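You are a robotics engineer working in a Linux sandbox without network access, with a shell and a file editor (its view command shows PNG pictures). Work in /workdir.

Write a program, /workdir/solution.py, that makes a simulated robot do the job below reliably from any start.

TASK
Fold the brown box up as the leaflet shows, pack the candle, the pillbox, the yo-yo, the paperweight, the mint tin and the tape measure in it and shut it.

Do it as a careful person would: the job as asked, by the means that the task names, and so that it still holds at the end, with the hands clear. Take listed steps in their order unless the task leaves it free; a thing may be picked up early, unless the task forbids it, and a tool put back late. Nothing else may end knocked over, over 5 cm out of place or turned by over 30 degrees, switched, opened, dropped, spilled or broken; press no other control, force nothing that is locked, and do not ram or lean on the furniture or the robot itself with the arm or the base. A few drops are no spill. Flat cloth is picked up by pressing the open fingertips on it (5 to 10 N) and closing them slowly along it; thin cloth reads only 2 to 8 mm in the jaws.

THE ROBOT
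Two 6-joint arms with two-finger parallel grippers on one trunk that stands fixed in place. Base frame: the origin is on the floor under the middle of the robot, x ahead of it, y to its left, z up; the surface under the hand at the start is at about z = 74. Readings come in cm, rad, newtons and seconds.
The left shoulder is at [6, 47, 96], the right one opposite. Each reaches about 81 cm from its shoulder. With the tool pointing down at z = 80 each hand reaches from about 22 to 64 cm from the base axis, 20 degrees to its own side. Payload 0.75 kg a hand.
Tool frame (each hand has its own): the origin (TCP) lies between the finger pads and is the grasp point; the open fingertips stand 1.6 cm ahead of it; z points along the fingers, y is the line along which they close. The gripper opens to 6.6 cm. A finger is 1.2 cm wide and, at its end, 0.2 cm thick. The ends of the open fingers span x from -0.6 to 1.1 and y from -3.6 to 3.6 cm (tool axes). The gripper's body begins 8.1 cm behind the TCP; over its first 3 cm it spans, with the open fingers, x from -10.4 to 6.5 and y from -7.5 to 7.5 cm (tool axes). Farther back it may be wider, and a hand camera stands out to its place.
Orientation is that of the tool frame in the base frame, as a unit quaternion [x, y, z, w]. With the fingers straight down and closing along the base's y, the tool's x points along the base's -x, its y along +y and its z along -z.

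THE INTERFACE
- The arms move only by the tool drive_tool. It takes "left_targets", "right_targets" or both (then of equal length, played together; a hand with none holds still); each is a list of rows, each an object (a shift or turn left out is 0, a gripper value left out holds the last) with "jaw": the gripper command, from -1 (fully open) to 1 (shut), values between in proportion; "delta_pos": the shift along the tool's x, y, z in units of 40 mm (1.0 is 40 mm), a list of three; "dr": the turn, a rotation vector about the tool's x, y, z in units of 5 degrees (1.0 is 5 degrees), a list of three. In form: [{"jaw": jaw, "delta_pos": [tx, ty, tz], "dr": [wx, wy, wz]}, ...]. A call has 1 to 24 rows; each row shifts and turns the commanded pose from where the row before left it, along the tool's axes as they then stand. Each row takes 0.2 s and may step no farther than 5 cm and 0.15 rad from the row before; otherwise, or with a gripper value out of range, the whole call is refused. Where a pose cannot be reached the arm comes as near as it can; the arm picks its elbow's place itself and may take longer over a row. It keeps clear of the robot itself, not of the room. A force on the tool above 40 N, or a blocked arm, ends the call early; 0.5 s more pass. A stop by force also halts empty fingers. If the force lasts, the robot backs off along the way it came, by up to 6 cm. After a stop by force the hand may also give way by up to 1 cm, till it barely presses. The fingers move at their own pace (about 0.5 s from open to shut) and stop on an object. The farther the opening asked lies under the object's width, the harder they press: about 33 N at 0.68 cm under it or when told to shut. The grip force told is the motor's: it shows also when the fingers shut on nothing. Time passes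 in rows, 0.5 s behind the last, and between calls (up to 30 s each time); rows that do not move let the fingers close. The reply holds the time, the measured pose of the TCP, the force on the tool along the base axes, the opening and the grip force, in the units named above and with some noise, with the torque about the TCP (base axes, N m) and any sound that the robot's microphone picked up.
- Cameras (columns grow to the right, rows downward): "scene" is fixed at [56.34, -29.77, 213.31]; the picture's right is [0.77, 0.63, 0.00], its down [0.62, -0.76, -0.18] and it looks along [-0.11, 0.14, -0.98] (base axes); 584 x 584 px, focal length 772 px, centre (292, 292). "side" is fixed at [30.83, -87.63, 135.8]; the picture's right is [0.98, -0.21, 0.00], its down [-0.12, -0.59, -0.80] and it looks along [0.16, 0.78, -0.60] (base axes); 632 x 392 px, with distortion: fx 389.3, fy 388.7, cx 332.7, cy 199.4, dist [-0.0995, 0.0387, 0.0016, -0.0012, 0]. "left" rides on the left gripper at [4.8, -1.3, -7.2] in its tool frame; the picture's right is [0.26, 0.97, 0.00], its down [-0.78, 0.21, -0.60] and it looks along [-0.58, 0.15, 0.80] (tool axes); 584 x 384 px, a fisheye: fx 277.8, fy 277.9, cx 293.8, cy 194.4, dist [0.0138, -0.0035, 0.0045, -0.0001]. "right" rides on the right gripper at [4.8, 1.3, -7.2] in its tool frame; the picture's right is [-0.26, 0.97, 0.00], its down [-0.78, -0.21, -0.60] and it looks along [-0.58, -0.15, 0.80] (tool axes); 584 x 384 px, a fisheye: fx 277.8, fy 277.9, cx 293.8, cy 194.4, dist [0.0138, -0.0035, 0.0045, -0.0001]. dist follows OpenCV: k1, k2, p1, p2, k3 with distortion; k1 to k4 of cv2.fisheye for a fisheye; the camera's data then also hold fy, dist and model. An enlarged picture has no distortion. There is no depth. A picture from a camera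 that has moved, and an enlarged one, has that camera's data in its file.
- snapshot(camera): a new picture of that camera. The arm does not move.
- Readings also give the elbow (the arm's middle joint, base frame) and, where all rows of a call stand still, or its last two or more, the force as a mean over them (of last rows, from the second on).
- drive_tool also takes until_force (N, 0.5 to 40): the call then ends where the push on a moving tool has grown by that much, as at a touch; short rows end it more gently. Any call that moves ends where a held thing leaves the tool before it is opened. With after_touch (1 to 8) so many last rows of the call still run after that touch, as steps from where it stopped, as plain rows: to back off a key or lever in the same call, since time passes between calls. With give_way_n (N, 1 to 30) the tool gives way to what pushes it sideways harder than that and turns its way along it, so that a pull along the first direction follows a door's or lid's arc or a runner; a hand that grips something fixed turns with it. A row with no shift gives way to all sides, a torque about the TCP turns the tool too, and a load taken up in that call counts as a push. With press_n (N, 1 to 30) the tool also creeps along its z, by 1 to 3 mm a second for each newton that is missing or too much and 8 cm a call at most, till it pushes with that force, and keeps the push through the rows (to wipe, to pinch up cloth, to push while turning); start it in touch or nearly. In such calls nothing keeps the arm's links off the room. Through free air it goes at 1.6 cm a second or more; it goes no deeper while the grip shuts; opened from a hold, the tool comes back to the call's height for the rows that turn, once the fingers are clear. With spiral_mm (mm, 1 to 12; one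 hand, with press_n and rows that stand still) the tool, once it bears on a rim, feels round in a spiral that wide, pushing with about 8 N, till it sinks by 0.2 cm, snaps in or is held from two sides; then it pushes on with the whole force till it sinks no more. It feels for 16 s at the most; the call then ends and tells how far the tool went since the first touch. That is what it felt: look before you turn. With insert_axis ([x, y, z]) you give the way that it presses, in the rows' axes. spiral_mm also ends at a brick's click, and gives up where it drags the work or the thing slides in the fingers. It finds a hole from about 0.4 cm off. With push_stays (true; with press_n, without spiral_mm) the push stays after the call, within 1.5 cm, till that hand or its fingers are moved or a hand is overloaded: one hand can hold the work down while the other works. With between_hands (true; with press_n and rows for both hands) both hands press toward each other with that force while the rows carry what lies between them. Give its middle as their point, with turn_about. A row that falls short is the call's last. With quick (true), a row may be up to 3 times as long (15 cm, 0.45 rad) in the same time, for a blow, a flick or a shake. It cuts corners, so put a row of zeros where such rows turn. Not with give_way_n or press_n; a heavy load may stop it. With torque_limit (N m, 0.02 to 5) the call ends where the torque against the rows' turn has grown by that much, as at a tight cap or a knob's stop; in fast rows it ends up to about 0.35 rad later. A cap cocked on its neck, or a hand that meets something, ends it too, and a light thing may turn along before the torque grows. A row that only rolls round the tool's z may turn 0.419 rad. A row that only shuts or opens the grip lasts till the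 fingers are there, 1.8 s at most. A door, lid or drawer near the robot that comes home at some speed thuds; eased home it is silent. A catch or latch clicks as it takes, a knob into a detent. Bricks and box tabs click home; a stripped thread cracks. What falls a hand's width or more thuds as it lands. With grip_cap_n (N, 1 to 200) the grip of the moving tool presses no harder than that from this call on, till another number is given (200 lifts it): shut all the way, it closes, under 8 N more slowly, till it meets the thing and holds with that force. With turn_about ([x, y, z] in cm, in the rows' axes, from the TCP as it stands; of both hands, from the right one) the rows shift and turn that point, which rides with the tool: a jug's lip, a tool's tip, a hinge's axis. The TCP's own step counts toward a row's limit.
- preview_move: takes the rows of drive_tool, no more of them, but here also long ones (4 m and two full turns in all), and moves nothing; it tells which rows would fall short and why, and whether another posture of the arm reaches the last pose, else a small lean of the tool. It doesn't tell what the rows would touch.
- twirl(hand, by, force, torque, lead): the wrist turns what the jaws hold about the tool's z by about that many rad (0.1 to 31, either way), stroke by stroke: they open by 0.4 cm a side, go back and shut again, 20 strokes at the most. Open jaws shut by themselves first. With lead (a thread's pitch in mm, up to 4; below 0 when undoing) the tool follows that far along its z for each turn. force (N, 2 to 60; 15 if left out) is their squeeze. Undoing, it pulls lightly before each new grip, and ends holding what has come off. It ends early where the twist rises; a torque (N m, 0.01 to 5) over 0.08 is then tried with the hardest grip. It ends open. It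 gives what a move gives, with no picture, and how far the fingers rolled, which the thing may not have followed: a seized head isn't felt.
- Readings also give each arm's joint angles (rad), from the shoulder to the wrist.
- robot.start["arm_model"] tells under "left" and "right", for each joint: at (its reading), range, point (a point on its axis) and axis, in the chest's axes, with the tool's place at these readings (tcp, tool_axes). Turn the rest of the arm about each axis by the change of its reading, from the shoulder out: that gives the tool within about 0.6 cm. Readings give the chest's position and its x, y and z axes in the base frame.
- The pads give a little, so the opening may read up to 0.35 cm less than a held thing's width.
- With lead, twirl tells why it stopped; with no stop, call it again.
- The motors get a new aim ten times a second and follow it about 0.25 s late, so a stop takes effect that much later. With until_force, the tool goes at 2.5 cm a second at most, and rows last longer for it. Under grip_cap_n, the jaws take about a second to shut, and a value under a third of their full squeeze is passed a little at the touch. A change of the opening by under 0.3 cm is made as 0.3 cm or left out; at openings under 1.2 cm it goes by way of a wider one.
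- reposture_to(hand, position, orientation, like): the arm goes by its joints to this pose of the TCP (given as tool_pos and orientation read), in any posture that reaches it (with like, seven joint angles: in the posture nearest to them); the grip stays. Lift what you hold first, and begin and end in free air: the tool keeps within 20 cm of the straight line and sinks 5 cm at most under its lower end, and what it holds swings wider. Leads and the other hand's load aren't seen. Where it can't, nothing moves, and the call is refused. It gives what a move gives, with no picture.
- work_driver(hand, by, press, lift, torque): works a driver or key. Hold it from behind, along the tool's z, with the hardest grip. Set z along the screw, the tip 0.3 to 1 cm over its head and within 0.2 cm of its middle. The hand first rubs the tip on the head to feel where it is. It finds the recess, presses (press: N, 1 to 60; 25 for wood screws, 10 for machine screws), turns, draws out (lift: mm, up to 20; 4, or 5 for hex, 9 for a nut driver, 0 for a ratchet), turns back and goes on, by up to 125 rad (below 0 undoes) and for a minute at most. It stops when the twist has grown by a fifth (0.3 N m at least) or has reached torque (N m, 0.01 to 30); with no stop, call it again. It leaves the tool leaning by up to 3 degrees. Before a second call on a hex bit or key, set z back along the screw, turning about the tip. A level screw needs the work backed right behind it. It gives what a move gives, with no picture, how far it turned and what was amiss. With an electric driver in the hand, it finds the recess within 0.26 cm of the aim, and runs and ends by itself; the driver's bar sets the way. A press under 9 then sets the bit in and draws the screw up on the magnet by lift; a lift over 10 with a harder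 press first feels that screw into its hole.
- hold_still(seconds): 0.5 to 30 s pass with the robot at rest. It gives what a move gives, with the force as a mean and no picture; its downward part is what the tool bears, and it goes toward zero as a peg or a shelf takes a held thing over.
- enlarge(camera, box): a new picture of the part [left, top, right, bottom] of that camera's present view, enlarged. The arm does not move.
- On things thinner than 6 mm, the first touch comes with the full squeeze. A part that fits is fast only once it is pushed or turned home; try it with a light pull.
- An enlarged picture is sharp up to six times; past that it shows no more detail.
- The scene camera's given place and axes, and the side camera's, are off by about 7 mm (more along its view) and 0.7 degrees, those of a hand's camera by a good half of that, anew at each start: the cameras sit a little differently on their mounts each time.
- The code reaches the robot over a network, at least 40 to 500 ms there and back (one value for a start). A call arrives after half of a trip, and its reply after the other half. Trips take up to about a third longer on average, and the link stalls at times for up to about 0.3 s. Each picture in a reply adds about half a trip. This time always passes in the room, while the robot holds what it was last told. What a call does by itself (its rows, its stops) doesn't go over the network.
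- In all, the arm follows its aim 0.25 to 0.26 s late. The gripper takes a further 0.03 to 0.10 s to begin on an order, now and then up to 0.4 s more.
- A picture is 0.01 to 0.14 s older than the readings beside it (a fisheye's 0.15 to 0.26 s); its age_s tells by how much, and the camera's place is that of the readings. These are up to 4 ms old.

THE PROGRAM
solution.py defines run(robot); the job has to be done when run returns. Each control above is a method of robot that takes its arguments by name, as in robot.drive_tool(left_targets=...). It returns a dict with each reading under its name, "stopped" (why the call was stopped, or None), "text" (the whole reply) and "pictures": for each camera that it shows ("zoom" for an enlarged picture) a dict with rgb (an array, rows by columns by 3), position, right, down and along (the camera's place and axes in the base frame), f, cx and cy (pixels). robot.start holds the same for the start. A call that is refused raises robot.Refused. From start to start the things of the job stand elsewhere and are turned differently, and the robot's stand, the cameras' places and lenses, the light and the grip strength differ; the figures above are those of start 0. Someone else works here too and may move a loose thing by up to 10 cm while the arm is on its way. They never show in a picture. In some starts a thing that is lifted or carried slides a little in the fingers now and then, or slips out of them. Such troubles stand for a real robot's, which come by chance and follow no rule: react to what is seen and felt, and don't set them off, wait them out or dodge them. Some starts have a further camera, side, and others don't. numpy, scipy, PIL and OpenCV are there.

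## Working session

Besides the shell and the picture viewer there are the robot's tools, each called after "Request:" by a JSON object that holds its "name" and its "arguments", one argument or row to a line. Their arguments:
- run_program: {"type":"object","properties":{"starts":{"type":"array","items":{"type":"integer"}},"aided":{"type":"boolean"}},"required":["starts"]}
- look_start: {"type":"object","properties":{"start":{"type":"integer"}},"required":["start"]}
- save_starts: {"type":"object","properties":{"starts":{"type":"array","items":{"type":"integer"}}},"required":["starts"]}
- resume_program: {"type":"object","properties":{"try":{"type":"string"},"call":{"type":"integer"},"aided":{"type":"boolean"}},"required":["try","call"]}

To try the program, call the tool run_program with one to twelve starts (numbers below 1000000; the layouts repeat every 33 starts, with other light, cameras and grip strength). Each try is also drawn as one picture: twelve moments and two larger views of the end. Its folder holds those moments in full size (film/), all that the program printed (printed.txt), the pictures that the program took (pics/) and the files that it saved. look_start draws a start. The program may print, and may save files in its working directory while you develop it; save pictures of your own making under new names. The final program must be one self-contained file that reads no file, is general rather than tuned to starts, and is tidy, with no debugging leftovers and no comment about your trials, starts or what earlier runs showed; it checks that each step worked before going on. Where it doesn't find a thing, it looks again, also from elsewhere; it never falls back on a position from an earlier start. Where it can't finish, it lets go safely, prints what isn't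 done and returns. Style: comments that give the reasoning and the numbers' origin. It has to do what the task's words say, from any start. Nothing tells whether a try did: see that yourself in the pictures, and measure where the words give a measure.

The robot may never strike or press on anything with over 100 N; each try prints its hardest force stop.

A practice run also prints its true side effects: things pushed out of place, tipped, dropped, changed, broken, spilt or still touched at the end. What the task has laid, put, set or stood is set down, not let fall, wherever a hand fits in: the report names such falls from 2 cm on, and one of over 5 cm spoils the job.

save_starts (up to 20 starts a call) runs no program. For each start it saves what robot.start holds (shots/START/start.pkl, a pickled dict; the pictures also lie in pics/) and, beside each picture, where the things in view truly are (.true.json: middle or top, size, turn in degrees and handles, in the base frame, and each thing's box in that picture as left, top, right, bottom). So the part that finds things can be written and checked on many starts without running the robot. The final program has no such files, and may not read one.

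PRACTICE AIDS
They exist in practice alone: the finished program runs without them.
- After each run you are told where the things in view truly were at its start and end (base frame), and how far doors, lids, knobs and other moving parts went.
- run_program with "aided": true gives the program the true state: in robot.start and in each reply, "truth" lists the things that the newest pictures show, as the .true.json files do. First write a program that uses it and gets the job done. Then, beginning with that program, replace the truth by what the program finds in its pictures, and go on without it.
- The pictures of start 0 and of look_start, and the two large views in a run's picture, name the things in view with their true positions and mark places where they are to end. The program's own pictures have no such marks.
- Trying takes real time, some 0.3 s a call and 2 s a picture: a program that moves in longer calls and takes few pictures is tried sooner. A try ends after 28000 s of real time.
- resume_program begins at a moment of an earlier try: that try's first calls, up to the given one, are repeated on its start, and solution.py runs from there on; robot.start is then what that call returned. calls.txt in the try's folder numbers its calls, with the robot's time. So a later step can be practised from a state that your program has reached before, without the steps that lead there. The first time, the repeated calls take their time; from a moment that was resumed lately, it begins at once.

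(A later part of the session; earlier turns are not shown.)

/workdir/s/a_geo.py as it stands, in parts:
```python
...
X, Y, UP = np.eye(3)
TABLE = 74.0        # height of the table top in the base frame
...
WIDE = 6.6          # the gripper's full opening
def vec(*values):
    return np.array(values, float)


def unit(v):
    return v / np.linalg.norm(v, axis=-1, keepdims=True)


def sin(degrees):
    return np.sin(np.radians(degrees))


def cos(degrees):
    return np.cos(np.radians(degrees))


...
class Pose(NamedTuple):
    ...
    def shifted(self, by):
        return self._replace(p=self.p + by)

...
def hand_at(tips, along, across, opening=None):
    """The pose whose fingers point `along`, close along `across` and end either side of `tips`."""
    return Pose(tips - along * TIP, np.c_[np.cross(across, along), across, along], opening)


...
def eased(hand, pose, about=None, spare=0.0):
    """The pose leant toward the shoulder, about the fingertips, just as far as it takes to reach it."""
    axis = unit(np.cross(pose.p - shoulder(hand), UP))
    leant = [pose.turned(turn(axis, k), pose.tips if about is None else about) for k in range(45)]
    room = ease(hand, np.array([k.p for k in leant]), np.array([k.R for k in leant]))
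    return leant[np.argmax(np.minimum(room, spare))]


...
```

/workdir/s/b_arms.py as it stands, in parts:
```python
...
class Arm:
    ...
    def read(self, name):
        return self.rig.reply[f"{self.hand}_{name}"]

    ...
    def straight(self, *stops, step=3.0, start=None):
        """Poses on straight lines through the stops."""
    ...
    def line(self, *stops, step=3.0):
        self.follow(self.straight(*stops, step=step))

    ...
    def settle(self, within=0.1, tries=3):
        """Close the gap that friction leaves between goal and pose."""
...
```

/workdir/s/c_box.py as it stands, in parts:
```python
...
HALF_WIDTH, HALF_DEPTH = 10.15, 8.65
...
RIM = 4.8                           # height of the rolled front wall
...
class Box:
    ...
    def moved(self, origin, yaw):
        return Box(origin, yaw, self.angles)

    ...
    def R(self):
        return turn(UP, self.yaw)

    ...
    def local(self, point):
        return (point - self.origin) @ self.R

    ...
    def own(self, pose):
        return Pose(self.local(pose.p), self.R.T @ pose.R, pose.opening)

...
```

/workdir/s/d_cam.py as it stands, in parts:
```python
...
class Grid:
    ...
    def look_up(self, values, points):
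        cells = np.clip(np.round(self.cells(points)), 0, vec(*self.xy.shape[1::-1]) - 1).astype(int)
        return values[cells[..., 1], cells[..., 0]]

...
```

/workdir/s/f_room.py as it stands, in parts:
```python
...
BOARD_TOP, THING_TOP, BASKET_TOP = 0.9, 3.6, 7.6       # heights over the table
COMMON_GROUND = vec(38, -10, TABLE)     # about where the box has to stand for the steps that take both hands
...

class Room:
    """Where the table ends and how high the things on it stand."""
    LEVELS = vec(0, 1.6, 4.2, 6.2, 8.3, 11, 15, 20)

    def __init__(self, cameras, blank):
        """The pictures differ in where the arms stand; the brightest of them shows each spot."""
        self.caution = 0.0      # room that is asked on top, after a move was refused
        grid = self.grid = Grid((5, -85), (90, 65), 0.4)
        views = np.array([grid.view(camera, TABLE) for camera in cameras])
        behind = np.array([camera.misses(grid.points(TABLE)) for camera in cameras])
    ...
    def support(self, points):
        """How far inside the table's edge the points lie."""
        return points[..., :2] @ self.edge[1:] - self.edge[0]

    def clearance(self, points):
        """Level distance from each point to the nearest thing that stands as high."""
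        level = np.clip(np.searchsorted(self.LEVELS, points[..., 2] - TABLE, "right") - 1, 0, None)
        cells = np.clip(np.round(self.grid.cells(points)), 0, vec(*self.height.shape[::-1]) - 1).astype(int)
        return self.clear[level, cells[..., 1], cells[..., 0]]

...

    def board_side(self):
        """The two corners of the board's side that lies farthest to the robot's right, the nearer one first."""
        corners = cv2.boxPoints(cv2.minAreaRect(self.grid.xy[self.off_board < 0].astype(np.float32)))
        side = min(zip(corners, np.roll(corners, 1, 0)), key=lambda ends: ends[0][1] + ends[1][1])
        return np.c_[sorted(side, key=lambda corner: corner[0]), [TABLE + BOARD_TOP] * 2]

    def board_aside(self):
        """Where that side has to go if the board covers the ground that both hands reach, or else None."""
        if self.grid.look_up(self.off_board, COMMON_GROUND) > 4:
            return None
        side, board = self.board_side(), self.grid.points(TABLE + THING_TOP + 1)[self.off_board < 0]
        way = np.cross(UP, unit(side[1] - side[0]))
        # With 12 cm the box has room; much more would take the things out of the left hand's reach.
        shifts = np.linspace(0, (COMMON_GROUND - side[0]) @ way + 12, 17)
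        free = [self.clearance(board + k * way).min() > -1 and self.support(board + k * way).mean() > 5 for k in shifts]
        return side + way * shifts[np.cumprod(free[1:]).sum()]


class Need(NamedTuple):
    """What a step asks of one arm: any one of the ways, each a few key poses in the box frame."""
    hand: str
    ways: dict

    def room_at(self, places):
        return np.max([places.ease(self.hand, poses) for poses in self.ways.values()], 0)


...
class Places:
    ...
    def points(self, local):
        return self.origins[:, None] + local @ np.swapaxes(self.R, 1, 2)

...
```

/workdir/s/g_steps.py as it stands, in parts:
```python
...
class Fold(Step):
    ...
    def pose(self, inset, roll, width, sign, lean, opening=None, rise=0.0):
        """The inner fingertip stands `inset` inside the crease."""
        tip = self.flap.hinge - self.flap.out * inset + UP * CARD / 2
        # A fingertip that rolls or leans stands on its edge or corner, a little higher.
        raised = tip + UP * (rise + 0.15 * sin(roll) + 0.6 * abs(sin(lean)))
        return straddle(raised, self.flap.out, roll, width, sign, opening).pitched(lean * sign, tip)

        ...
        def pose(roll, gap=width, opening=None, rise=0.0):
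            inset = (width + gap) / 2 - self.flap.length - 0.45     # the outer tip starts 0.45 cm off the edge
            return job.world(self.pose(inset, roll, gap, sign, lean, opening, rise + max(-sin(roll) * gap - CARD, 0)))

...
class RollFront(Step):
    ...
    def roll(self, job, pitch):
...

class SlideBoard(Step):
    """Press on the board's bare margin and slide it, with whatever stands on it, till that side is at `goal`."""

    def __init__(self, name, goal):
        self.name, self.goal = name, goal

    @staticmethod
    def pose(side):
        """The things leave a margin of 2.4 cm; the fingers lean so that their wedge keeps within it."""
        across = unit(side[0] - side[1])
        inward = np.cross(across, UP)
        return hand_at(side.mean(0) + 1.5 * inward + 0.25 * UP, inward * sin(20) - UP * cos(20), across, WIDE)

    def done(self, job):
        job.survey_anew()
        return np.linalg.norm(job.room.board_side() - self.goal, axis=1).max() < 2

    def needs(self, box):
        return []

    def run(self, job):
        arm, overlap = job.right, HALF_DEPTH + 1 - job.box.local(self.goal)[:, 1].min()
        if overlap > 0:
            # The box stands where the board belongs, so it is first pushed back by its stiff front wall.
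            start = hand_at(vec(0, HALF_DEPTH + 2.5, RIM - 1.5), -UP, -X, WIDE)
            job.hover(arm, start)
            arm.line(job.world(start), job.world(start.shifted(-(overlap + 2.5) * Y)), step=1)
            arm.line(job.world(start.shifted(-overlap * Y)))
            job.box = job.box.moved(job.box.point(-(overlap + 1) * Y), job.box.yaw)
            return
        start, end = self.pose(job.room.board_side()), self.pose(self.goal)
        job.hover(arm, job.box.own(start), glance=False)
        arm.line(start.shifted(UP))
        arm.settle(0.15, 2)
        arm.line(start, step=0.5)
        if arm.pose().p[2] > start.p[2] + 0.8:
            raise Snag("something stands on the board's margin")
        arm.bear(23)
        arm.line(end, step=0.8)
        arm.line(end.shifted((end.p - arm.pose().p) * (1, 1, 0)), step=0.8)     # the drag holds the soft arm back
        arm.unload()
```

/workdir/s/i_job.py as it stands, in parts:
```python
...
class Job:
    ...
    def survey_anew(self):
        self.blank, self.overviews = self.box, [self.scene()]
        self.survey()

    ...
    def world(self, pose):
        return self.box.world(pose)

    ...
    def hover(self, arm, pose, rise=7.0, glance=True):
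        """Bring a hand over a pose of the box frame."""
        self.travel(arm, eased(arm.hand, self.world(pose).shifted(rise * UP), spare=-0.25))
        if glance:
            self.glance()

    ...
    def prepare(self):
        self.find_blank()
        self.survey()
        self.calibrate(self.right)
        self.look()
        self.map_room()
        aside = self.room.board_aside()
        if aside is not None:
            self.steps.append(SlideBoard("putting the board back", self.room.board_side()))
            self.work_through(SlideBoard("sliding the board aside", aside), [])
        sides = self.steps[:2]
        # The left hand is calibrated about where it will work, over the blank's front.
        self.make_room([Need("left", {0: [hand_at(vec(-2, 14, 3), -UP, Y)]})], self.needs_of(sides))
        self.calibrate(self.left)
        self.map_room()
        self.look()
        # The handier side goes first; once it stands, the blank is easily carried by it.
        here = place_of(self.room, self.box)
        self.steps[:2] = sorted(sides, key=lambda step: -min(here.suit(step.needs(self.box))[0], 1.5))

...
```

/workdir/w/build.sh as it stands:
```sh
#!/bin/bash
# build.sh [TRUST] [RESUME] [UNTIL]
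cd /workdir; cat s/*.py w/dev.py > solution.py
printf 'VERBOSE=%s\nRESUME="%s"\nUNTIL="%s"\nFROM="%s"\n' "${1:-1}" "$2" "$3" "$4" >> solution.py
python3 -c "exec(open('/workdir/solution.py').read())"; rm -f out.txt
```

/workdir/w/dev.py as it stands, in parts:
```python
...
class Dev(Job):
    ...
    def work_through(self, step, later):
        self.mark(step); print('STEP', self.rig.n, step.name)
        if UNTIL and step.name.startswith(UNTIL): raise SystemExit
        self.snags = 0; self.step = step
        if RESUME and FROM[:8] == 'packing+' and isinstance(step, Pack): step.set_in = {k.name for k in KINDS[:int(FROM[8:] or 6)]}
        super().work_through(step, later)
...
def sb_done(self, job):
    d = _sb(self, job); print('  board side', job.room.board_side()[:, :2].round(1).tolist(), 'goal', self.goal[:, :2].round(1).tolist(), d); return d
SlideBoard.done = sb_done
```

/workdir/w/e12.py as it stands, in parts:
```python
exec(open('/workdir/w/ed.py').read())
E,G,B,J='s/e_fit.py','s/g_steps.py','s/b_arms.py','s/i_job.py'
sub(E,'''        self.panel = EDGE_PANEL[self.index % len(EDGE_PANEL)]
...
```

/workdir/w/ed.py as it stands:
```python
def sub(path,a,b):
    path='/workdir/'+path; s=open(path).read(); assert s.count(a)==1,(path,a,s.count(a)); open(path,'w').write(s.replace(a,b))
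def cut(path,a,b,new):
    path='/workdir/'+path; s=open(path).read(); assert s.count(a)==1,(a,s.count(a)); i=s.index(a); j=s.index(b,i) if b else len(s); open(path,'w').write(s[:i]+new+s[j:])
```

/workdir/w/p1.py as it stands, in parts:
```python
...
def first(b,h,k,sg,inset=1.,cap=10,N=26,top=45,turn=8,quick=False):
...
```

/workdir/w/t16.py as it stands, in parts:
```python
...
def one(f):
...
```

```bash
cd /workdir && cat > /tmp/e.py <<'EOF'
exec(open('/workdir/w/ed.py').read())
cut('s/g_steps.py', 'class SlideBoard(Step):', None, '''class SlideBoard(Step):
    """Push the board along by an edge, with whatever stands on it, till its right-hand side lies at `goal`.

    It clings to the table too well to be dragged by a press on its top."""

    def __init__(self, name, goal, length):
        self.name, self.goal, self.length = name, goal, length

    def done(self, job):
        job.survey_anew()
        side = job.room.board_side()
        turned = side.inward @ self.goal.inward < cos(12)
        return not turned and np.linalg.norm(side.point(self.length / 2) - self.goal.point(self.length / 2)) < 2.2

    def needs(self, box):
        return []

    def run(self, job):
        overlap = HALF_DEPTH + 1 - job.box.local(self.goal.corners)[:, 1].min()
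        if overlap > 0:
            self.push_box(job, job.right, overlap + 1.5)
            return
        side = job.room.board_side()
        # Spread fingertips keep the laden board straight. The left hand has to roll to reach, so it uses one.
        away = (self.goal.point(0) - side.point(0)) @ side.inward > 0
        arm, edge, sign, opening = (job.right, 0, 1, WIDE) if away else (job.left, self.length, -1, 1.3)
        start, end = (eased(arm.hand, hand_at(k.point(edge - sign * gap) + 0.45 * UP,
                                              sign * k.inward * sin(20) - UP * cos(20),
                                              np.cross(UP, k.inward), opening), spare=1)
                      for k, gap in ((side, 2), (self.goal, 0.3)))
        job.hover(arm, job.box.own(start), glance=False)
        arm.line(start.shifted(UP))
        arm.settle(0.12)
        arm.line(start, end, step=0.7)
        arm.line(end.shifted((end.p - arm.pose().p) * (1, 1, 0)), step=0.7)     # the drag holds the soft arm back
        arm.line(arm.goal.shifted(-3 * end.R[:, 2]))

    @staticmethod
    def push_box(job, arm, by):
        """The box stands where the board belongs; it is pushed back by its stiff front wall."""
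        start = hand_at(vec(0, HALF_DEPTH + 2.5, RIM - 1.5), -UP, -X, WIDE)
        job.hover(arm, start)
        arm.line(job.world(start))
        arm.line(*(job.world(start.shifted(-k * Y)) for k in (by + 1.5, by - 0.5)), step=0.7)
        job.box = job.box.moved(job.box.point(-by * Y), job.box.yaw)
''')
cut('s/f_room.py', '    def board_side(self):', 'class Need(NamedTuple):', '''    def board_side(self):
        """The side of the board that lies farthest to the robot's right."""
        corners = cv2.boxPoints(cv2.minAreaRect(self.grid.xy[self.off_board < 0].astype(np.float32)))
        side = min(zip(corners, np.roll(corners, 1, 0)), key=lambda ends: ends[0][1] + ends[1][1])
        return BoardSide(np.c_[sorted(side, key=lambda corner: corner[0]), [TABLE] * 2])

    def board_moves(self):
        """If the board covers the ground that both hands reach: where that side has to go, and the board's length."""
        if self.grid.look_up(self.off_board, COMMON_GROUND) > 4:
            return None
        side, board = self.board_side(), self.grid.points(TABLE + THING_TOP + 1)[self.off_board < 0]
        # With 12 cm the box has room; much more would take the things out of the left hand's reach.
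        shifts = np.outer(np.linspace(0, (COMMON_GROUND - side.point(0)) @ side.inward + 12, 17), side.inward)
        free = [self.clearance(board + k).min() > -1 and self.support(board + k).mean() > 5 for k in shifts[1:]]
        return BoardSide(side.corners + shifts[np.cumprod(free).sum()]), np.ptp(board @ side.inward)


''')
sub('s/f_room.py', '''class Room:
''', '''class BoardSide(NamedTuple):
    """One side of the board; its corners lie on the table, the one nearer to the robot first."""
    corners: np.ndarray

    @property
    def inward(self):
        return np.cross(UP, unit(self.corners[1] - self.corners[0]))

    def point(self, depth):
        return self.corners.mean(0) + depth * self.inward


class Room:
''')
sub('s/f_room.py','def board_moves(self):','def board_aside(self):')
sub('s/i_job.py', '''        if aside is not None:
            self.steps.append(SlideBoard("putting the board back", self.room.board_side()))
            self.work_through(SlideBoard("sliding the board aside", aside), [])
''', '''        if aside:
            goal, length = aside
            self.steps.append(SlideBoard("putting the board back", self.room.board_side(), length))
            self.work_through(SlideBoard("sliding the board aside", goal, length), [])
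''')
sub('w/dev.py',"job.room.board_side()[:, :2].round(1).tolist(), 'goal', self.goal[:, :2]","job.room.board_side().corners[:, :2].round(1).tolist(), 'goal', self.goal.corners[:, :2]")
EOF
python3 /tmp/e.py; awk 'length>120' s/*.py; w/build.sh 1 "" "folding" ""
```

```text
(no output)
```

Request:
{"name": "run_program", "arguments": {
  "starts": [3,36],
  "aided": true
}}

```text
start 3: the program ran to its end; ended at 158 s after 90 calls; force stops 4, the hardest at 44 N; side effects: none; picture: runs/130_start3/film.png
truly, at the start (base frame, cm): brown box middle [27.2, -34.8, 74.1], turned 127.0 degrees; candle middle [52.2, 1.9, 76.2], turned 140.0 degrees; brown box inside top [27.1, -34.9, 74.3], turned 127.0 degrees; pillbox middle [45.3, 7.7, 75.8], turned 140.0 degrees; yo-yo middle [46.4, -5.0, 76.2], turned 140.0 degrees; paperweight middle [39.5, 0.8, 75.9], turned 140.0 degrees; mint tin middle [40.6, -11.8, 75.7], turned 140.0 degrees; tape measure middle [33.8, -5.9, 75.7], turned 140.0 degrees; brown box front wall middle [35.9, -28.2, 74.1], turned to -0.0 degrees (shut 90.0, open 0.0); brown box wall top middle [38.0, -26.7, 74.1], turned to -0.0 degrees (shut 90.0, open 0.0); brown box inner wall middle [40.0, -25.2, 74.1], turned to 0.0 degrees (shut 90.0, open 0.0); brown box left front ear middle [43.6, -38.0, 74.1], turned to -0.0 degrees (shut 90.0, open 0.0); brown box right front ear middle [28.7, -18.2, 74.1], turned to -0.0 degrees (shut 90.0, open 0.0); brown box left side middle [34.6, -44.7, 74.1], turned to 0.0 degrees (shut 90.0, open 0.0); brown box right side middle [19.7, -24.9, 74.1], turned to 0.0 degrees (shut 90.0, open 0.0); brown box back wall middle [18.4, -41.4, 74.1], turned to -0.0 degrees (shut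 90.0, open 0.0)
truly, at the end (base frame, cm): brown box middle [28.4, -33.1, 74.2], turned 126.0 degrees; candle middle [55.0, 5.4, 76.2], turned 138.0 degrees; brown box inside top [28.2, -33.2, 74.3], turned 126.0 degrees; pillbox middle [47.7, 11.3, 75.8], turned 143.0 degrees; yo-yo middle [49.0, -1.5, 76.2], turned 138.0 degrees; paperweight middle [42.4, 4.0, 75.9], turned 144.0 degrees; mint tin middle [43.5, -8.0, 75.7], turned 140.0 degrees; tape measure middle [37.2, -2.8, 75.7], turned 142.0 degrees; brown box left back ear middle [27.0, -49.5, 74.2], turned to 0.0 degrees (shut 90.0, open 0.0); brown box left lid wing middle [17.8, -55.2, 74.1], turned to 0.0 degrees (shut 90.0, open 0.0); box leaflet middle [50.6, -58.7, 87.3], turned -145.0 degrees; brown box left side middle [35.7, -43.1, 74.2], turned to -0.0 degrees (shut 90.0, open 0.0); brown box back wall middle [19.6, -39.6, 74.1], turned to -0.0 degrees (shut 90.0, open 0.0); brown box lid middle [11.2, -45.8, 74.1], turned to 0.0 degrees (shut 90.0, open 0.0); brown box left front ear middle [44.7, -36.5, 74.2], turned to 0.0 degrees (shut 90.0, open 0.0); blue kit board middle [46.0, 1.7, 74.4], turned 141.0 degrees
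truly, parts that move: brown box front wall turns from 90 (shut) to 0 (open) degrees: -0 at the start, -0 to -0 on the way, 0 at the end; brown box wall top turns from 90 (shut) to 0 (open) degrees: -0 at the start, -0 to -0 on the way, -0 at the end; brown box inner wall turns from 90 (shut) to 0 (open) degrees: 0 at the start, 0 to 0 on the way, 0 at the end; brown box left front ear turns from 90 (shut) to 0 (open) degrees: -0 at the start, -0 to -0 on the way, 0 at the end; brown box right front ear turns from 90 (shut) to 0 (open) degrees: -0 at the start, -0 to -0 on the way, 0 at the end; brown box left side turns from 90 (shut) to 0 (open) degrees: 0 at the start, 0 to 0 on the way, -0 at the end; brown box right side turns from 90 (shut) to 0 (open) degrees: 0 at the start, 0 to 0 on the way, 0 at the end; brown box back wall turns from 90 (shut) to 0 (open) degrees: -0 at the start, -0 to -0 on the way, -0 at the end

start 36: the program ran to its end; ended at 220 s after 156 calls; force stops 3, the hardest at 40 N; side effects: favour board was pushed out of place; picture: runs/130_start36/film.png
truly, at the start (base frame, cm): brown box middle [27.2, -34.8, 74.1], turned 127.0 degrees; candle middle [52.2, 1.9, 76.2], turned 140.0 degrees; brown box inside top [27.1, -34.9, 74.3], turned 127.0 degrees; pillbox middle [45.3, 7.7, 75.8], turned 140.0 degrees; yo-yo middle [46.4, -5.0, 76.2], turned 140.0 degrees; paperweight middle [39.5, 0.8, 75.9], turned 140.0 degrees; mint tin middle [40.6, -11.8, 75.7], turned 140.0 degrees; tape measure middle [33.8, -5.9, 75.7], turned 140.0 degrees; blue kit board middle [42.9, -2.1, 74.4], turned 140.0 degrees; box leaflet middle [50.5, -56.6, 87.3], turned -149.0 degrees; brown box left front ear middle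 [43.6, -38.0, 74.1], turned to -0.0 degrees (shut 90.0, open 0.0); brown box left side middle [34.6, -44.7, 74.1], turned to 0.0 degrees (shut 90.0, open 0.0); brown box front wall middle [35.9, -28.2, 74.1], turned to -0.0 degrees (shut 90.0, open 0.0); brown box wall top middle [38.0, -26.7, 74.1], turned to -0.0 degrees (shut 90.0, open 0.0); brown box inner wall middle [40.0, -25.2, 74.1], turned to 0.0 degrees (shut 90.0, open 0.0); brown box right front ear middle [28.7, -18.2, 74.1], turned to -0.0 degrees (shut 90.0, open 0.0)
truly, at the end (base frame, cm): brown box middle [34.3, -18.6, 74.2], turned 129.0 degrees; candle middle [62.4, 13.4, 76.2], turned 132.0 degrees; brown box inside top [34.2, -18.7, 74.3], turned 129.0 degrees; pillbox middle [54.2, 20.3, 75.8], turned 146.0 degrees; yo-yo middle [55.4, 7.4, 76.2], turned 128.0 degrees; paperweight middle [49.8, 12.1, 75.9], turned 149.0 degrees; mint tin middle [50.3, 2.1, 75.7], turned 137.0 degrees; tape measure middle [45.4, 6.1, 75.7], turned 146.0 degrees; brown box left back ear middle [33.8, -35.0, 74.2], turned to 0.1 degrees (shut 90.0, open 0.0); brown box left side middle [42.2, -28.2, 74.2], turned to 0.0 degrees (shut 90.0, open 0.0); brown box left lid wing middle [24.8, -41.1, 74.2], turned to 0.0 degrees (shut 90.0, open 0.0); brown box back wall middle [25.9, -25.5, 74.2], turned to 0.0 degrees (shut 90.0, open 0.0); brown box left front ear middle [50.8, -21.1, 74.2], turned to 0.0 degrees (shut 90.0, open 0.0); brown box lid middle [17.8, -32.1, 74.2], turned to -0.0 degrees (shut 90.0, open 0.0); box leaflet middle [69.1, -38.4, 87.3], turned -150.0 degrees; brown box right front ear middle [35.1, -1.9, 74.2], turned to 0.0 degrees (shut 90.0, open 0.0)
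truly, parts that move: brown box left front ear turns from 90 (shut) to 0 (open) degrees: -0 at the start, -0 to -0 on the way, 0 at the end; brown box left side turns from 90 (shut) to 0 (open) degrees: 0 at the start, 0 to 0 on the way, 0 at the end; brown box front wall turns from 90 (shut) to 0 (open) degrees: -0 at the start, -0 to -0 on the way, 0 at the end; brown box wall top turns from 90 (shut) to 0 (open) degrees: -0 at the start, -0 to -0 on the way, -0 at the end; brown box inner wall turns from 90 (shut) to 0 (open) degrees: 0 at the start, 0 to 0 on the way, 0 at the end; brown box right front ear turns from 90 (shut) to 0 (open) degrees: -0 at the start, -0 to -0 on the way, 0 at the end; brown box left back ear turns from 90 (shut) to 0 (open) degrees: 0 at the start, 0 to 0.1 on the way, 0.1 at the end; brown box left lid wing turns from 90 (shut) to 0 (open) degrees: 0 at the start, 0 to 0 on the way, 0 at the end
```

```bash
cd /workdir; for s in 3 36; do cut -c1-170 runs/130_start$s/out.txt; done; awk '$1>=33 && $1<=52' runs/130_start3/trace.txt | cut -c1-130
```

```text
survey 2 board 547 [45. -1.] hidden 0  t 4.7
cal right 6 [-0.02  0.05  0.05 -3.07  0.56  1.68] [-0.52 -0.31  0.17] t 41.5
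  look 32 t50 [ 27.3 -35.2] -54 err [ 0.1 -0.4 -1. ] 
STEP 32 sliding the board aside
survey 1 board 548 [43. -2.] hidden 0  t 50.2
  board side [[26.8, -6.6], [41.4, -19.2]] goal [[37.8, 6.1], [52.4, -6.6]] False
   STOP 38 row 8 (right hand): the force on the tool passed its limit 
Stopped (the force on the tool passed its limit at 44 N); looking again.
  look 45 t75 [ 27.3 -35.2] -54 err [ 0.1 -0.4 -1. ] 
survey 1 board 555 [43. -2.] hidden 0  t 74.7
  board side [[26.8, -6.7], [41.8, -19.1]] goal [[37.8, 6.1], [52.4, -6.6]] False
   STOP 53 row 9 (right hand): the force on the tool passed its limit 
Stopped (the force on the tool passed its limit at 43 N); looking again.
  look 60 t102 [ 27.8 -34.5] -54 err [ 0.1 -0.5 -1.2] 
survey 1 board 546 [44. -2.] hidden 0  t 101.7
  board side [[27.2, -6.6], [41.7, -18.9]] goal [[37.8, 6.1], [52.4, -6.6]] False
   STOP 67 row 13 (right hand): the force on the tool passed its limit
Stopped (the force on the tool passed its limit at 44 N); looking again.
  look 75 t129 [ 28.5 -33.6] -54 err [ 0.1 -0.5 -0.5] 
survey 1 board 554 [46.  1.] hidden 0  t 129.4
  board side [[29.1, -3.9], [43.8, -16.4]] goal [[37.8, 6.1], [52.4, -6.6]] False
   STOP 81 row 9 (right hand): the force on the tool passed its limit 
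Stopped (the force on the tool passed its limit at 40 N); looking again.
  look 89 t155 [ 28.5 -33.6] -54 err [ 0.1 -0.5 -0.5] 
survey 1 board 556 [47.  2.] hidden 0  t 155.3
  board side [[29.9, -3.2], [44.8, -15.7]] goal [[37.8, 6.1], [52.4, -6.6]] False
Giving up: sliding the board aside does not take. Not done: folding the far side, folding the near side, turning the near front ear in, turning the near back ear in, turn
survey 3 board 543 [44. -2.] hidden 0  t 11.6
cal right 6 [-0.01 -0.24  0.18 -3.23  0.64  1.5 ] [ 0.18  0.35 -0.52] t 35.9
  look 34 t42 [ 27.2 -35.2] -54 err [ 0.  -0.4 -0.6] 
STEP 34 sliding the board aside
survey 1 board 548 [43. -3.] hidden 0  t 42.4
  board side [[26.8, -7.0], [41.4, -19.6]] goal [[38.0, 5.9], [52.6, -6.8]] False
   STOP 40 row 11 (right hand): the force on the tool passed its limit
Stopped (the force on the tool passed its limit at 40 N); looking again.
  look 47 t62 [ 28.  -34.1] -54 err [ 0.  -0.4 -0.1] 
survey 1 board 550 [45. -1.] hidden 0  t 62.0
  board side [[28.0, -5.4], [42.9, -18.1]] goal [[38.0, 5.9], [52.6, -6.8]] False
   STOP 52 row 10 (right hand): the force on the tool passed its limit
Stopped (the force on the tool passed its limit at 40 N); looking again.
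  look 59 t80 [ 28.  -34.1] -54 err [ 0.  -0.4 -0.1] 
survey 2 board 544 [46.  0.] hidden 0  t 84.1
  board side [[29.2, -4.6], [44.2, -16.8]] goal [[38.0, 5.9], [52.6, -6.8]] False
   STOP 68 row 10 (right hand): the force on the tool passed its limit
Stopped (the force on the tool passed its limit at 40 N); looking again.
  look 75 t105 [ 28.  -34.1] -54 err [ 0.  -0.4 -0.1] 
survey 2 board 545 [47.  2.] hidden 0  t 108.6
  board side [[30.4, -3.4], [45.5, -15.5]] goal [[38.0, 5.9], [52.6, -6.8]] False
  look 91 t133 [ 28.  -34.1] -54 err [ 0.  -0.4 -0.1] 
survey 2 board 548 [54. 11.] hidden 0  t 137.0
  board side [[37.6, 6.2], [52.2, -6.4]] goal [[38.0, 5.9], [52.6, -6.8]] True
  carry to [ 34. -18.] -54.09080476199129
  look 108 t160 [ 34.2 -19.5] -51 err [ 0.2 -0.5 -1. ] 
  carry to [ 34. -19.] -51.0150890343963
  look 119 t176 [ 34.5 -19. ] -51 err [ 0.2 -0.4 -0.2] 
cal left 13 [-0.61 -0.2  -0.22  2.05  1.59 -1.72] [-0.18  0.04 -0.24] t 210.7
  look 156 t220 [ 34.1 -18.9] -51 err [-0.2 -0.3  0.4] 
STEP 156 folding the far side
34 58 r 20 Q [-13.57  16.71   9.  ] e [ 0.16 -0.15 -0.27] F [ 0. -2.  4.] p0 w6.6/6.6 f0.1 r [-0.8 -0.2  0.3] box [-0.4  0.2] 0 0.
35 59 r 2 Q [-13.57  16.71   7.45] e [ 0.12 -0.08 -0.1 ] F [2. 2. 6.] p0 w6.6/6.6 f0.0 r [-0.6 -0.   0.4] box [-0.4  0.2] 0 0.0 wa
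36 61 r 3  [-13.57  16.71   1.45] e [ 0.06 -0.17 -0.24] F [2. 1. 4.] p0 w6.6/6.6 f0.0 r [-0.6 -0.   0.2] box [-0.4  0.2] 0 0.0 way
37 62 r 1  [-13.57  16.71   1.45] e [ 0.01  0.08 -0.07] F [ 0.  0. -9.] p0 w6.6/6.6 f0.0 r [-0.6 -0.2  0. ] box [-0.4  0.2] 0 0.0 
38 64 r 20  [-16.35  28.69   0.45] e [  2.24 -10.38  -0.1 ] F [2. 2. 6.] p0 w6.6/6.6 f0.1 r [-2.2 -1.4  2.2] box [-0.4  0.2] 0 0.0
39 66 r 2  [-14.11  18.31   0.66] e [ 0.06 -0.08  0.45] F [ 1.  1. -9.] p0 w6.6/6.6 f0.2 r [-0.3  0.1 -0.6] box [-0.4  0.2] 0 0.0 
40 67 r 2  [-14.11  18.31   0.66] e [ 0.06 -0.02  0.51] F [ 1. -0. -7.] p0 w6.6/6.6 f0.1 r [-0.1  0.  -0.5] box [-0.4  0.2] 0 0.0 
41 68 r 1  [-13.91  17.43   3.52] e [0.04 0.03 0.42] F [ 6.  6. -7.] p0 w6.6/6.6 f0.1 r [ 0.2 -0.1 -0.2] box [-0.4  0.2] 0 0.0 way
42 70 r 3  [-13.91  17.43  10.52] e [0.04 0.04 0.47] F [ 1.  0. -7.] p0 w6.6/6.6 f0.0 r [ 0.  -0.1 -0. ] box [-0.4  0.2] 0 0.0 way
43 75 r 20 Q [ 21.67 -13.16  18.  ] e [-0.17 -0.31  0.61] F [ 4. -3. -5.] p0 w6.6/6.6 f0.0 r [-0.1  0.  -0.3] box [-0.4  0.2] 0 0.
47 82 r 20 Q [-13.43  16.9    9.  ] e [-0.19 -0.16  0.54] F [1. 0. 4.] p0 w6.6/6.6 f0.1 r [-0.  -0.2 -0.2] box [-0.4  0.2] 0 0.0 w
48 84 r 2 Q [-13.43  16.9    7.45] e [-0.2  -0.23  0.57] F [1. 1. 4.] p0 w6.6/6.6 f0.0 r [-0.  -0.2  0. ] box [-0.4  0.2] 0 0.0 wa
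49 85 r 3  [-13.43  16.9    1.45] e [-0.18 -0.19  0.5 ] F [1. 1. 5.] p0 w6.6/6.6 f0.0 r [-0.2  0.1  0.1] box [-0.4  0.2] 0 0.0 way
50 86 r 1  [-13.43  16.9    1.45] e [0.1  0.06 0.08] F [-5. -6.  4.] p0 w6.6/6.6 f0.0 r [-0.3  0.1 -0.4] box [-0.4  0.2] 0 0.0 way
51 87 r 1  [-13.43  16.9    1.45] e [0.06 0.18 0.1 ] F [3. 1. 4.] p0 w6.6/6.6 f0.1 r [ 0.2  0.2 -0.5] box [-0.4  0.2] 0 0.0 way [ 
52 89 r 1  [-13.43  16.9    1.45] e [ 0.05 -0.18 -0.09] F [2. 2. 2.] p0 w6.6/6.6 f0.0 r [-0.1  0.1 -0.1] box [-0.4  0.2] 0 0.0 way
```

```bash
cd /workdir && ls && ls s w | head -150 && wc -l s/*.py && ls runs 2>/dev/null | tail
```

```text
__pycache__
pics
runs
s
shots
solution.py
start0
trace.txt
w
s:
a_geo.py
b_arms.py
c_box.py
d_cam.py
e_fit.py
f_room.py
g_steps.py
h_pack.py
i_job.py

w:
blank.png
build.sh
cal1.py
dev.py
e1.py
e10.py
e11.py
e12.py
e2.py
e3.py
e4.py
e5.py
e6.py
e7.py
e8.py
e9.py
e_pinch.py
ed.py
exp_servo.py
fail1.py
fing.py
fit1.pkl
fit1.py
fr1.py
kin.py
last.sh
ld2.py
lib0.py
lib1.py
lifts.py
load.py
m.png
m2.png
map.py
mk.sh
mock.py
mont.py
o.png
o1
o1.txt
o2
o2.sh
o2.txt
out.sh
outl.py
p1.py
p2.py
p2_front_ok.py
p3.py
q.py
rect0.py
s_bak10
s_bak10b
s_bak11a
s_bak12a
s_bak13a
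s_bak14a
s_bak15a
s_bak16a
s_bak17a
s_bak18a
s_bak19a
s_bak20a
s_bak21a
s_bak22a
s_bak23a
s_bak9
servo.py
servo2.py
servo3.py
servo4.py
servo5.py
servo6.py
t1.py
t10.py
t11.py
t12.py
t13.py
t14.py
t15.py
t16.py
t2.py
t20.py
t21.py
t22.py
t23.py
t24.py
t25.py
t26.py
t27.py
t28.py
t29.py
t3.py
t30.py
t31.py
t32.py
t33.py
t34.py
t35.py
t36.py
t37.py
t38.py
t39.py
t4.py
t40.py
t41.py
t42.py
t43.py
t5.py
t50.py
t51.py
t52.py
t6.py
t60.py
t7.py
t70.py
t71.py
t72.py
t8.py
t9.py
trc.sh
vis0.py
vis1.py
x.py
x1.py
x2.py
x3.py
x4.py
x5.py
x5a.py
x6.py
xbuild.sh
   228 s/a_geo.py
   263 s/b_arms.py
   191 s/c_box.py
   123 s/d_cam.py
   231 s/e_fit.py
   226 s/f_room.py
   854 s/g_steps.py
   463 s/h_pack.py
   320 s/i_job.py
  2899 total
126_start223
126_start224
127_start3
128_start3
128_start36
128_start69
129_start3
129_start36
130_start3
130_start36
```

```bash
cd /workdir && diff -r w/s_bak23a s; cat w/build.sh
```

```text
diff -r w/s_bak23a/a_geo.py s/a_geo.py
27,29c27,30
< TABLE = 74.0    # height of the table top in the base frame
< TIP = 1.75      # from the TCP to where the fingertips bear on a surface
< WIDE = 6.6      # the gripper's full opening
---
> TABLE = 74.0        # height of the table top in the base frame
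> PLATFORM = 18.0     # the robot's own platform reaches out to this x, just above the table's level
> TIP = 1.75          # from the TCP to where the fingertips bear on a surface
> WIDE = 6.6          # the gripper's full opening
193c194
<     left to press with) and the robot's own platform, which the robot refuses to come nearer than x = 18."""
---
>     left to press with) and the robot's platform, which the robot refuses to come near."""
197c198
<     platform = (body[..., 0] - np.where(body[..., 2] < 86, 19.3, 16)).min(-1)
---
>     platform = (body[..., 0] - PLATFORM - np.where(body[..., 2] < 86, 1.3, -2)).min(-1)
diff -r w/s_bak23a/b_arms.py s/b_arms.py
115c115
<         poses = list(poses)
---
>         poses, broken_off = list(poses), None
127,128c127,129
<                     poses = owners[first + row:] + poses
<                     self.aimed = self.joints() + self.zero
---
>                     # A pose gets only one more try: a flap that barely touches the pads can stop every call.
>                     poses = [pose for pose in owners[first + row:] if pose is not broken_off] + poses
>                     broken_off, self.aimed = owners[first + row], self.joints() + self.zero
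diff -r w/s_bak23a/e_fit.py s/e_fit.py
13c13
<         index = np.flatnonzero(wanted & ~camera.misses(points))
---
>         index = np.flatnonzero(wanted & ~camera.misses(points) & (points[:, 0] > PLATFORM + 2))
diff -r w/s_bak23a/f_room.py s/f_room.py
6a7
> COMMON_GROUND = vec(38, -10, TABLE)     # about where the box has to stand for the steps that take both hands
53a55,66
> class BoardSide(NamedTuple):
>     """One side of the board; its corners lie on the table, the one nearer to the robot first."""
>     corners: np.ndarray
> 
>     @property
>     def inward(self):
>         return np.cross(UP, unit(self.corners[1] - self.corners[0]))
> 
>     def point(self, depth):
>         return self.corners.mean(0) + depth * self.inward
> 
> 
116a130,145
>     def board_side(self):
>         """The side of the board that lies farthest to the robot's right."""
>         corners = cv2.boxPoints(cv2.minAreaRect(self.grid.xy[self.off_board < 0].astype(np.float32)))
>         side = min(zip(corners, np.roll(corners, 1, 0)), key=lambda ends: ends[0][1] + ends[1][1])
>         return BoardSide(np.c_[sorted(side, key=lambda corner: corner[0]), [TABLE] * 2])
> 
>     def board_aside(self):
>         """If the board covers the ground that both hands reach: where that side has to go, and the board's length."""
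>         if self.grid.look_up(self.off_board, COMMON_GROUND) > 4:
>             return None
>         side, board = self.board_side(), self.grid.points(TABLE + THING_TOP + 1)[self.off_board < 0]
>         # With 12 cm the box has room; much more would take the things out of the left hand's reach.
>         shifts = np.outer(np.linspace(0, (COMMON_GROUND - side.point(0)) @ side.inward + 12, 17), side.inward)
>         free = [self.clearance(board + k).min() > -1 and self.support(board + k).mean() > 5 for k in shifts[1:]]
>         return BoardSide(side.corners + shifts[np.cumprod(free).sum()]), np.ptp(board @ side.inward)
> 
152c181,183
<         clear = self.room.clearance(self.points(box.local(box.edges()[::4]))).min(1) - 0.6
---
>         edges = self.points(box.local(box.edges()[::4]))
>         off_platform = np.where(edges[..., 2] > TABLE + 1, edges[..., 0] - PLATFORM, 9)    # flat card passes under it
>         clear = np.minimum(self.room.clearance(edges), off_platform).min(1) - 0.6
diff -r w/s_bak23a/g_steps.py s/g_steps.py
807a808,854
> 
> 
> class SlideBoard(Step):
>     """Push the board along by an edge, with whatever stands on it, till its right-hand side lies at `goal`.
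> 
>     It clings to the table too well to be dragged by a press on its top."""
> 
>     def __init__(self, name, goal, length):
>         self.name, self.goal, self.length = name, goal, length
> 
>     def done(self, job):
>         job.survey_anew()
>         side = job.room.board_side()
>         turned = side.inward @ self.goal.inward < cos(12)
>         return not turned and np.linalg.norm(side.point(self.length / 2) - self.goal.point(self.length / 2)) < 2.2
> 
>     def needs(self, box):
>         return []
> 
>     def run(self, job):
>         overlap = HALF_DEPTH + 1 - job.box.local(self.goal.corners)[:, 1].min()
>         if overlap > 0:
>             self.push_box(job, job.right, overlap + 1.5)
>             return
>         side = job.room.board_side()
>         # Spread fingertips keep the laden board straight. The left hand has to roll to reach, so it uses one.
>         away = (self.goal.point(0) - side.point(0)) @ side.inward > 0
>         arm, edge, sign, opening = (job.right, 0, 1, WIDE) if away else (job.left, self.length, -1, 1.3)
>         start, end = (eased(arm.hand, hand_at(k.point(edge - sign * gap) + 0.45 * UP,
>                                               sign * k.inward * sin(20) - UP * cos(20),
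>                                               np.cross(UP, k.inward), opening), spare=1)
>                       for k, gap in ((side, 2), (self.goal, 0.3)))
>         job.hover(arm, job.box.own(start), glance=False)
>         arm.line(start.shifted(UP))
>         arm.settle(0.12)
>         arm.line(start, end, step=0.7)
>         arm.line(end.shifted((end.p - arm.pose().p) * (1, 1, 0)), step=0.7)     # the drag holds the soft arm back
>         arm.line(arm.goal.shifted(-3 * end.R[:, 2]))
> 
>     @staticmethod
>     def push_box(job, arm, by):
>         """The box stands where the board belongs; it is pushed back by its stiff front wall."""
>         start = hand_at(vec(0, HALF_DEPTH + 2.5, RIM - 1.5), -UP, -X, WIDE)
>         job.hover(arm, start)
>         arm.line(job.world(start))
>         arm.line(*(job.world(start.shifted(-k * Y)) for k in (by + 1.5, by - 0.5)), step=0.7)
>         job.box = job.box.moved(job.box.point(-by * Y), job.box.yaw)
diff -r w/s_bak23a/i_job.py s/i_job.py
190d189
<         self.find_blank()
199a199,202
>     def survey_anew(self):
>         self.blank, self.overviews = self.box, [self.scene()]
>         self.survey()
> 
265c268
<         for _ in range(3):
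---
>         for _ in range(3 * bool(needs)):
283a287
>         self.find_blank()
286a291,296
>         self.map_room()
>         aside = self.room.board_aside()
>         if aside:
>             goal, length = aside
>             self.steps.append(SlideBoard("putting the board back", self.room.board_side(), length))
>             self.work_through(SlideBoard("sliding the board aside", goal, length), [])
#!/bin/bash
# build.sh [TRUST] [RESUME] [UNTIL]
cd /workdir; cat s/*.py w/dev.py > solution.py
printf 'VERBOSE=%s\nRESUME="%s"\nUNTIL="%s"\nFROM="%s"\n' "${1:-1}" "$2" "$3" "$4" >> solution.py
python3 -c "exec(open('/workdir/solution.py').read())"; rm -f out.txt
```

```bash
cd /workdir && ls runs/130_start36 runs/130_start3 && cat runs/130_start36/out.txt | head -100
```

```text
runs/130_start3:
calls.txt
d001_look.pkl
d002_look.pkl
d003_look.pkl
d004_look.pkl
d005_look.pkl
film
film.png
out.txt
pics
printed.txt
solution.py
state_32.pkl
trace.txt

runs/130_start36:
calls.txt
d001_look.pkl
d002_look.pkl
d003_look.pkl
d004_look.pkl
d005_look.pkl
d006_look.pkl
d007_look.pkl
d008_look.pkl
film
film.png
out.txt
pics
printed.txt
solution.py
state_156.pkl
state_34.pkl
trace.txt
survey 3 board 543 [44. -2.] hidden 0  t 11.6
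cal right 6 [-0.01 -0.24  0.18 -3.23  0.64  1.5 ] [ 0.18  0.35 -0.52] t 35.9
  look 34 t42 [ 27.2 -35.2] -54 err [ 0.  -0.4 -0.6] 
STEP 34 sliding the board aside
survey 1 board 548 [43. -3.] hidden 0  t 42.4
  board side [[26.8, -7.0], [41.4, -19.6]] goal [[38.0, 5.9], [52.6, -6.8]] False
   STOP 40 row 11 (right hand): the force on the tool passed its limit
Stopped (the force on the tool passed its limit at 40 N); looking again.
  look 47 t62 [ 28.  -34.1] -54 err [ 0.  -0.4 -0.1] 
survey 1 board 550 [45. -1.] hidden 0  t 62.0
  board side [[28.0, -5.4], [42.9, -18.1]] goal [[38.0, 5.9], [52.6, -6.8]] False
   STOP 52 row 10 (right hand): the force on the tool passed its limit
Stopped (the force on the tool passed its limit at 40 N); looking again.
  look 59 t80 [ 28.  -34.1] -54 err [ 0.  -0.4 -0.1] 
survey 2 board 544 [46.  0.] hidden 0  t 84.1
  board side [[29.2, -4.6], [44.2, -16.8]] goal [[38.0, 5.9], [52.6, -6.8]] False
   STOP 68 row 10 (right hand): the force on the tool passed its limit
Stopped (the force on the tool passed its limit at 40 N); looking again.
  look 75 t105 [ 28.  -34.1] -54 err [ 0.  -0.4 -0.1] 
survey 2 board 545 [47.  2.] hidden 0  t 108.6
  board side [[30.4, -3.4], [45.5, -15.5]] goal [[38.0, 5.9], [52.6, -6.8]] False
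  look 91 t133 [ 28.  -34.1] -54 err [ 0.  -0.4 -0.1] 
survey 2 board 548 [54. 11.] hidden 0  t 137.0
  board side [[37.6, 6.2], [52.2, -6.4]] goal [[38.0, 5.9], [52.6, -6.8]] True
  carry to [ 34. -18.] -54.09080476199129
  look 108 t160 [ 34.2 -19.5] -51 err [ 0.2 -0.5 -1. ] 
  carry to [ 34. -19.] -51.0150890343963
  look 119 t176 [ 34.5 -19. ] -51 err [ 0.2 -0.4 -0.2] 
cal left 13 [-0.61 -0.2  -0.22  2.05  1.59 -1.72] [-0.18  0.04 -0.24] t 210.7
  look 156 t220 [ 34.1 -18.9] -51 err [-0.2 -0.3  0.4] 
STEP 156 folding the far side
```

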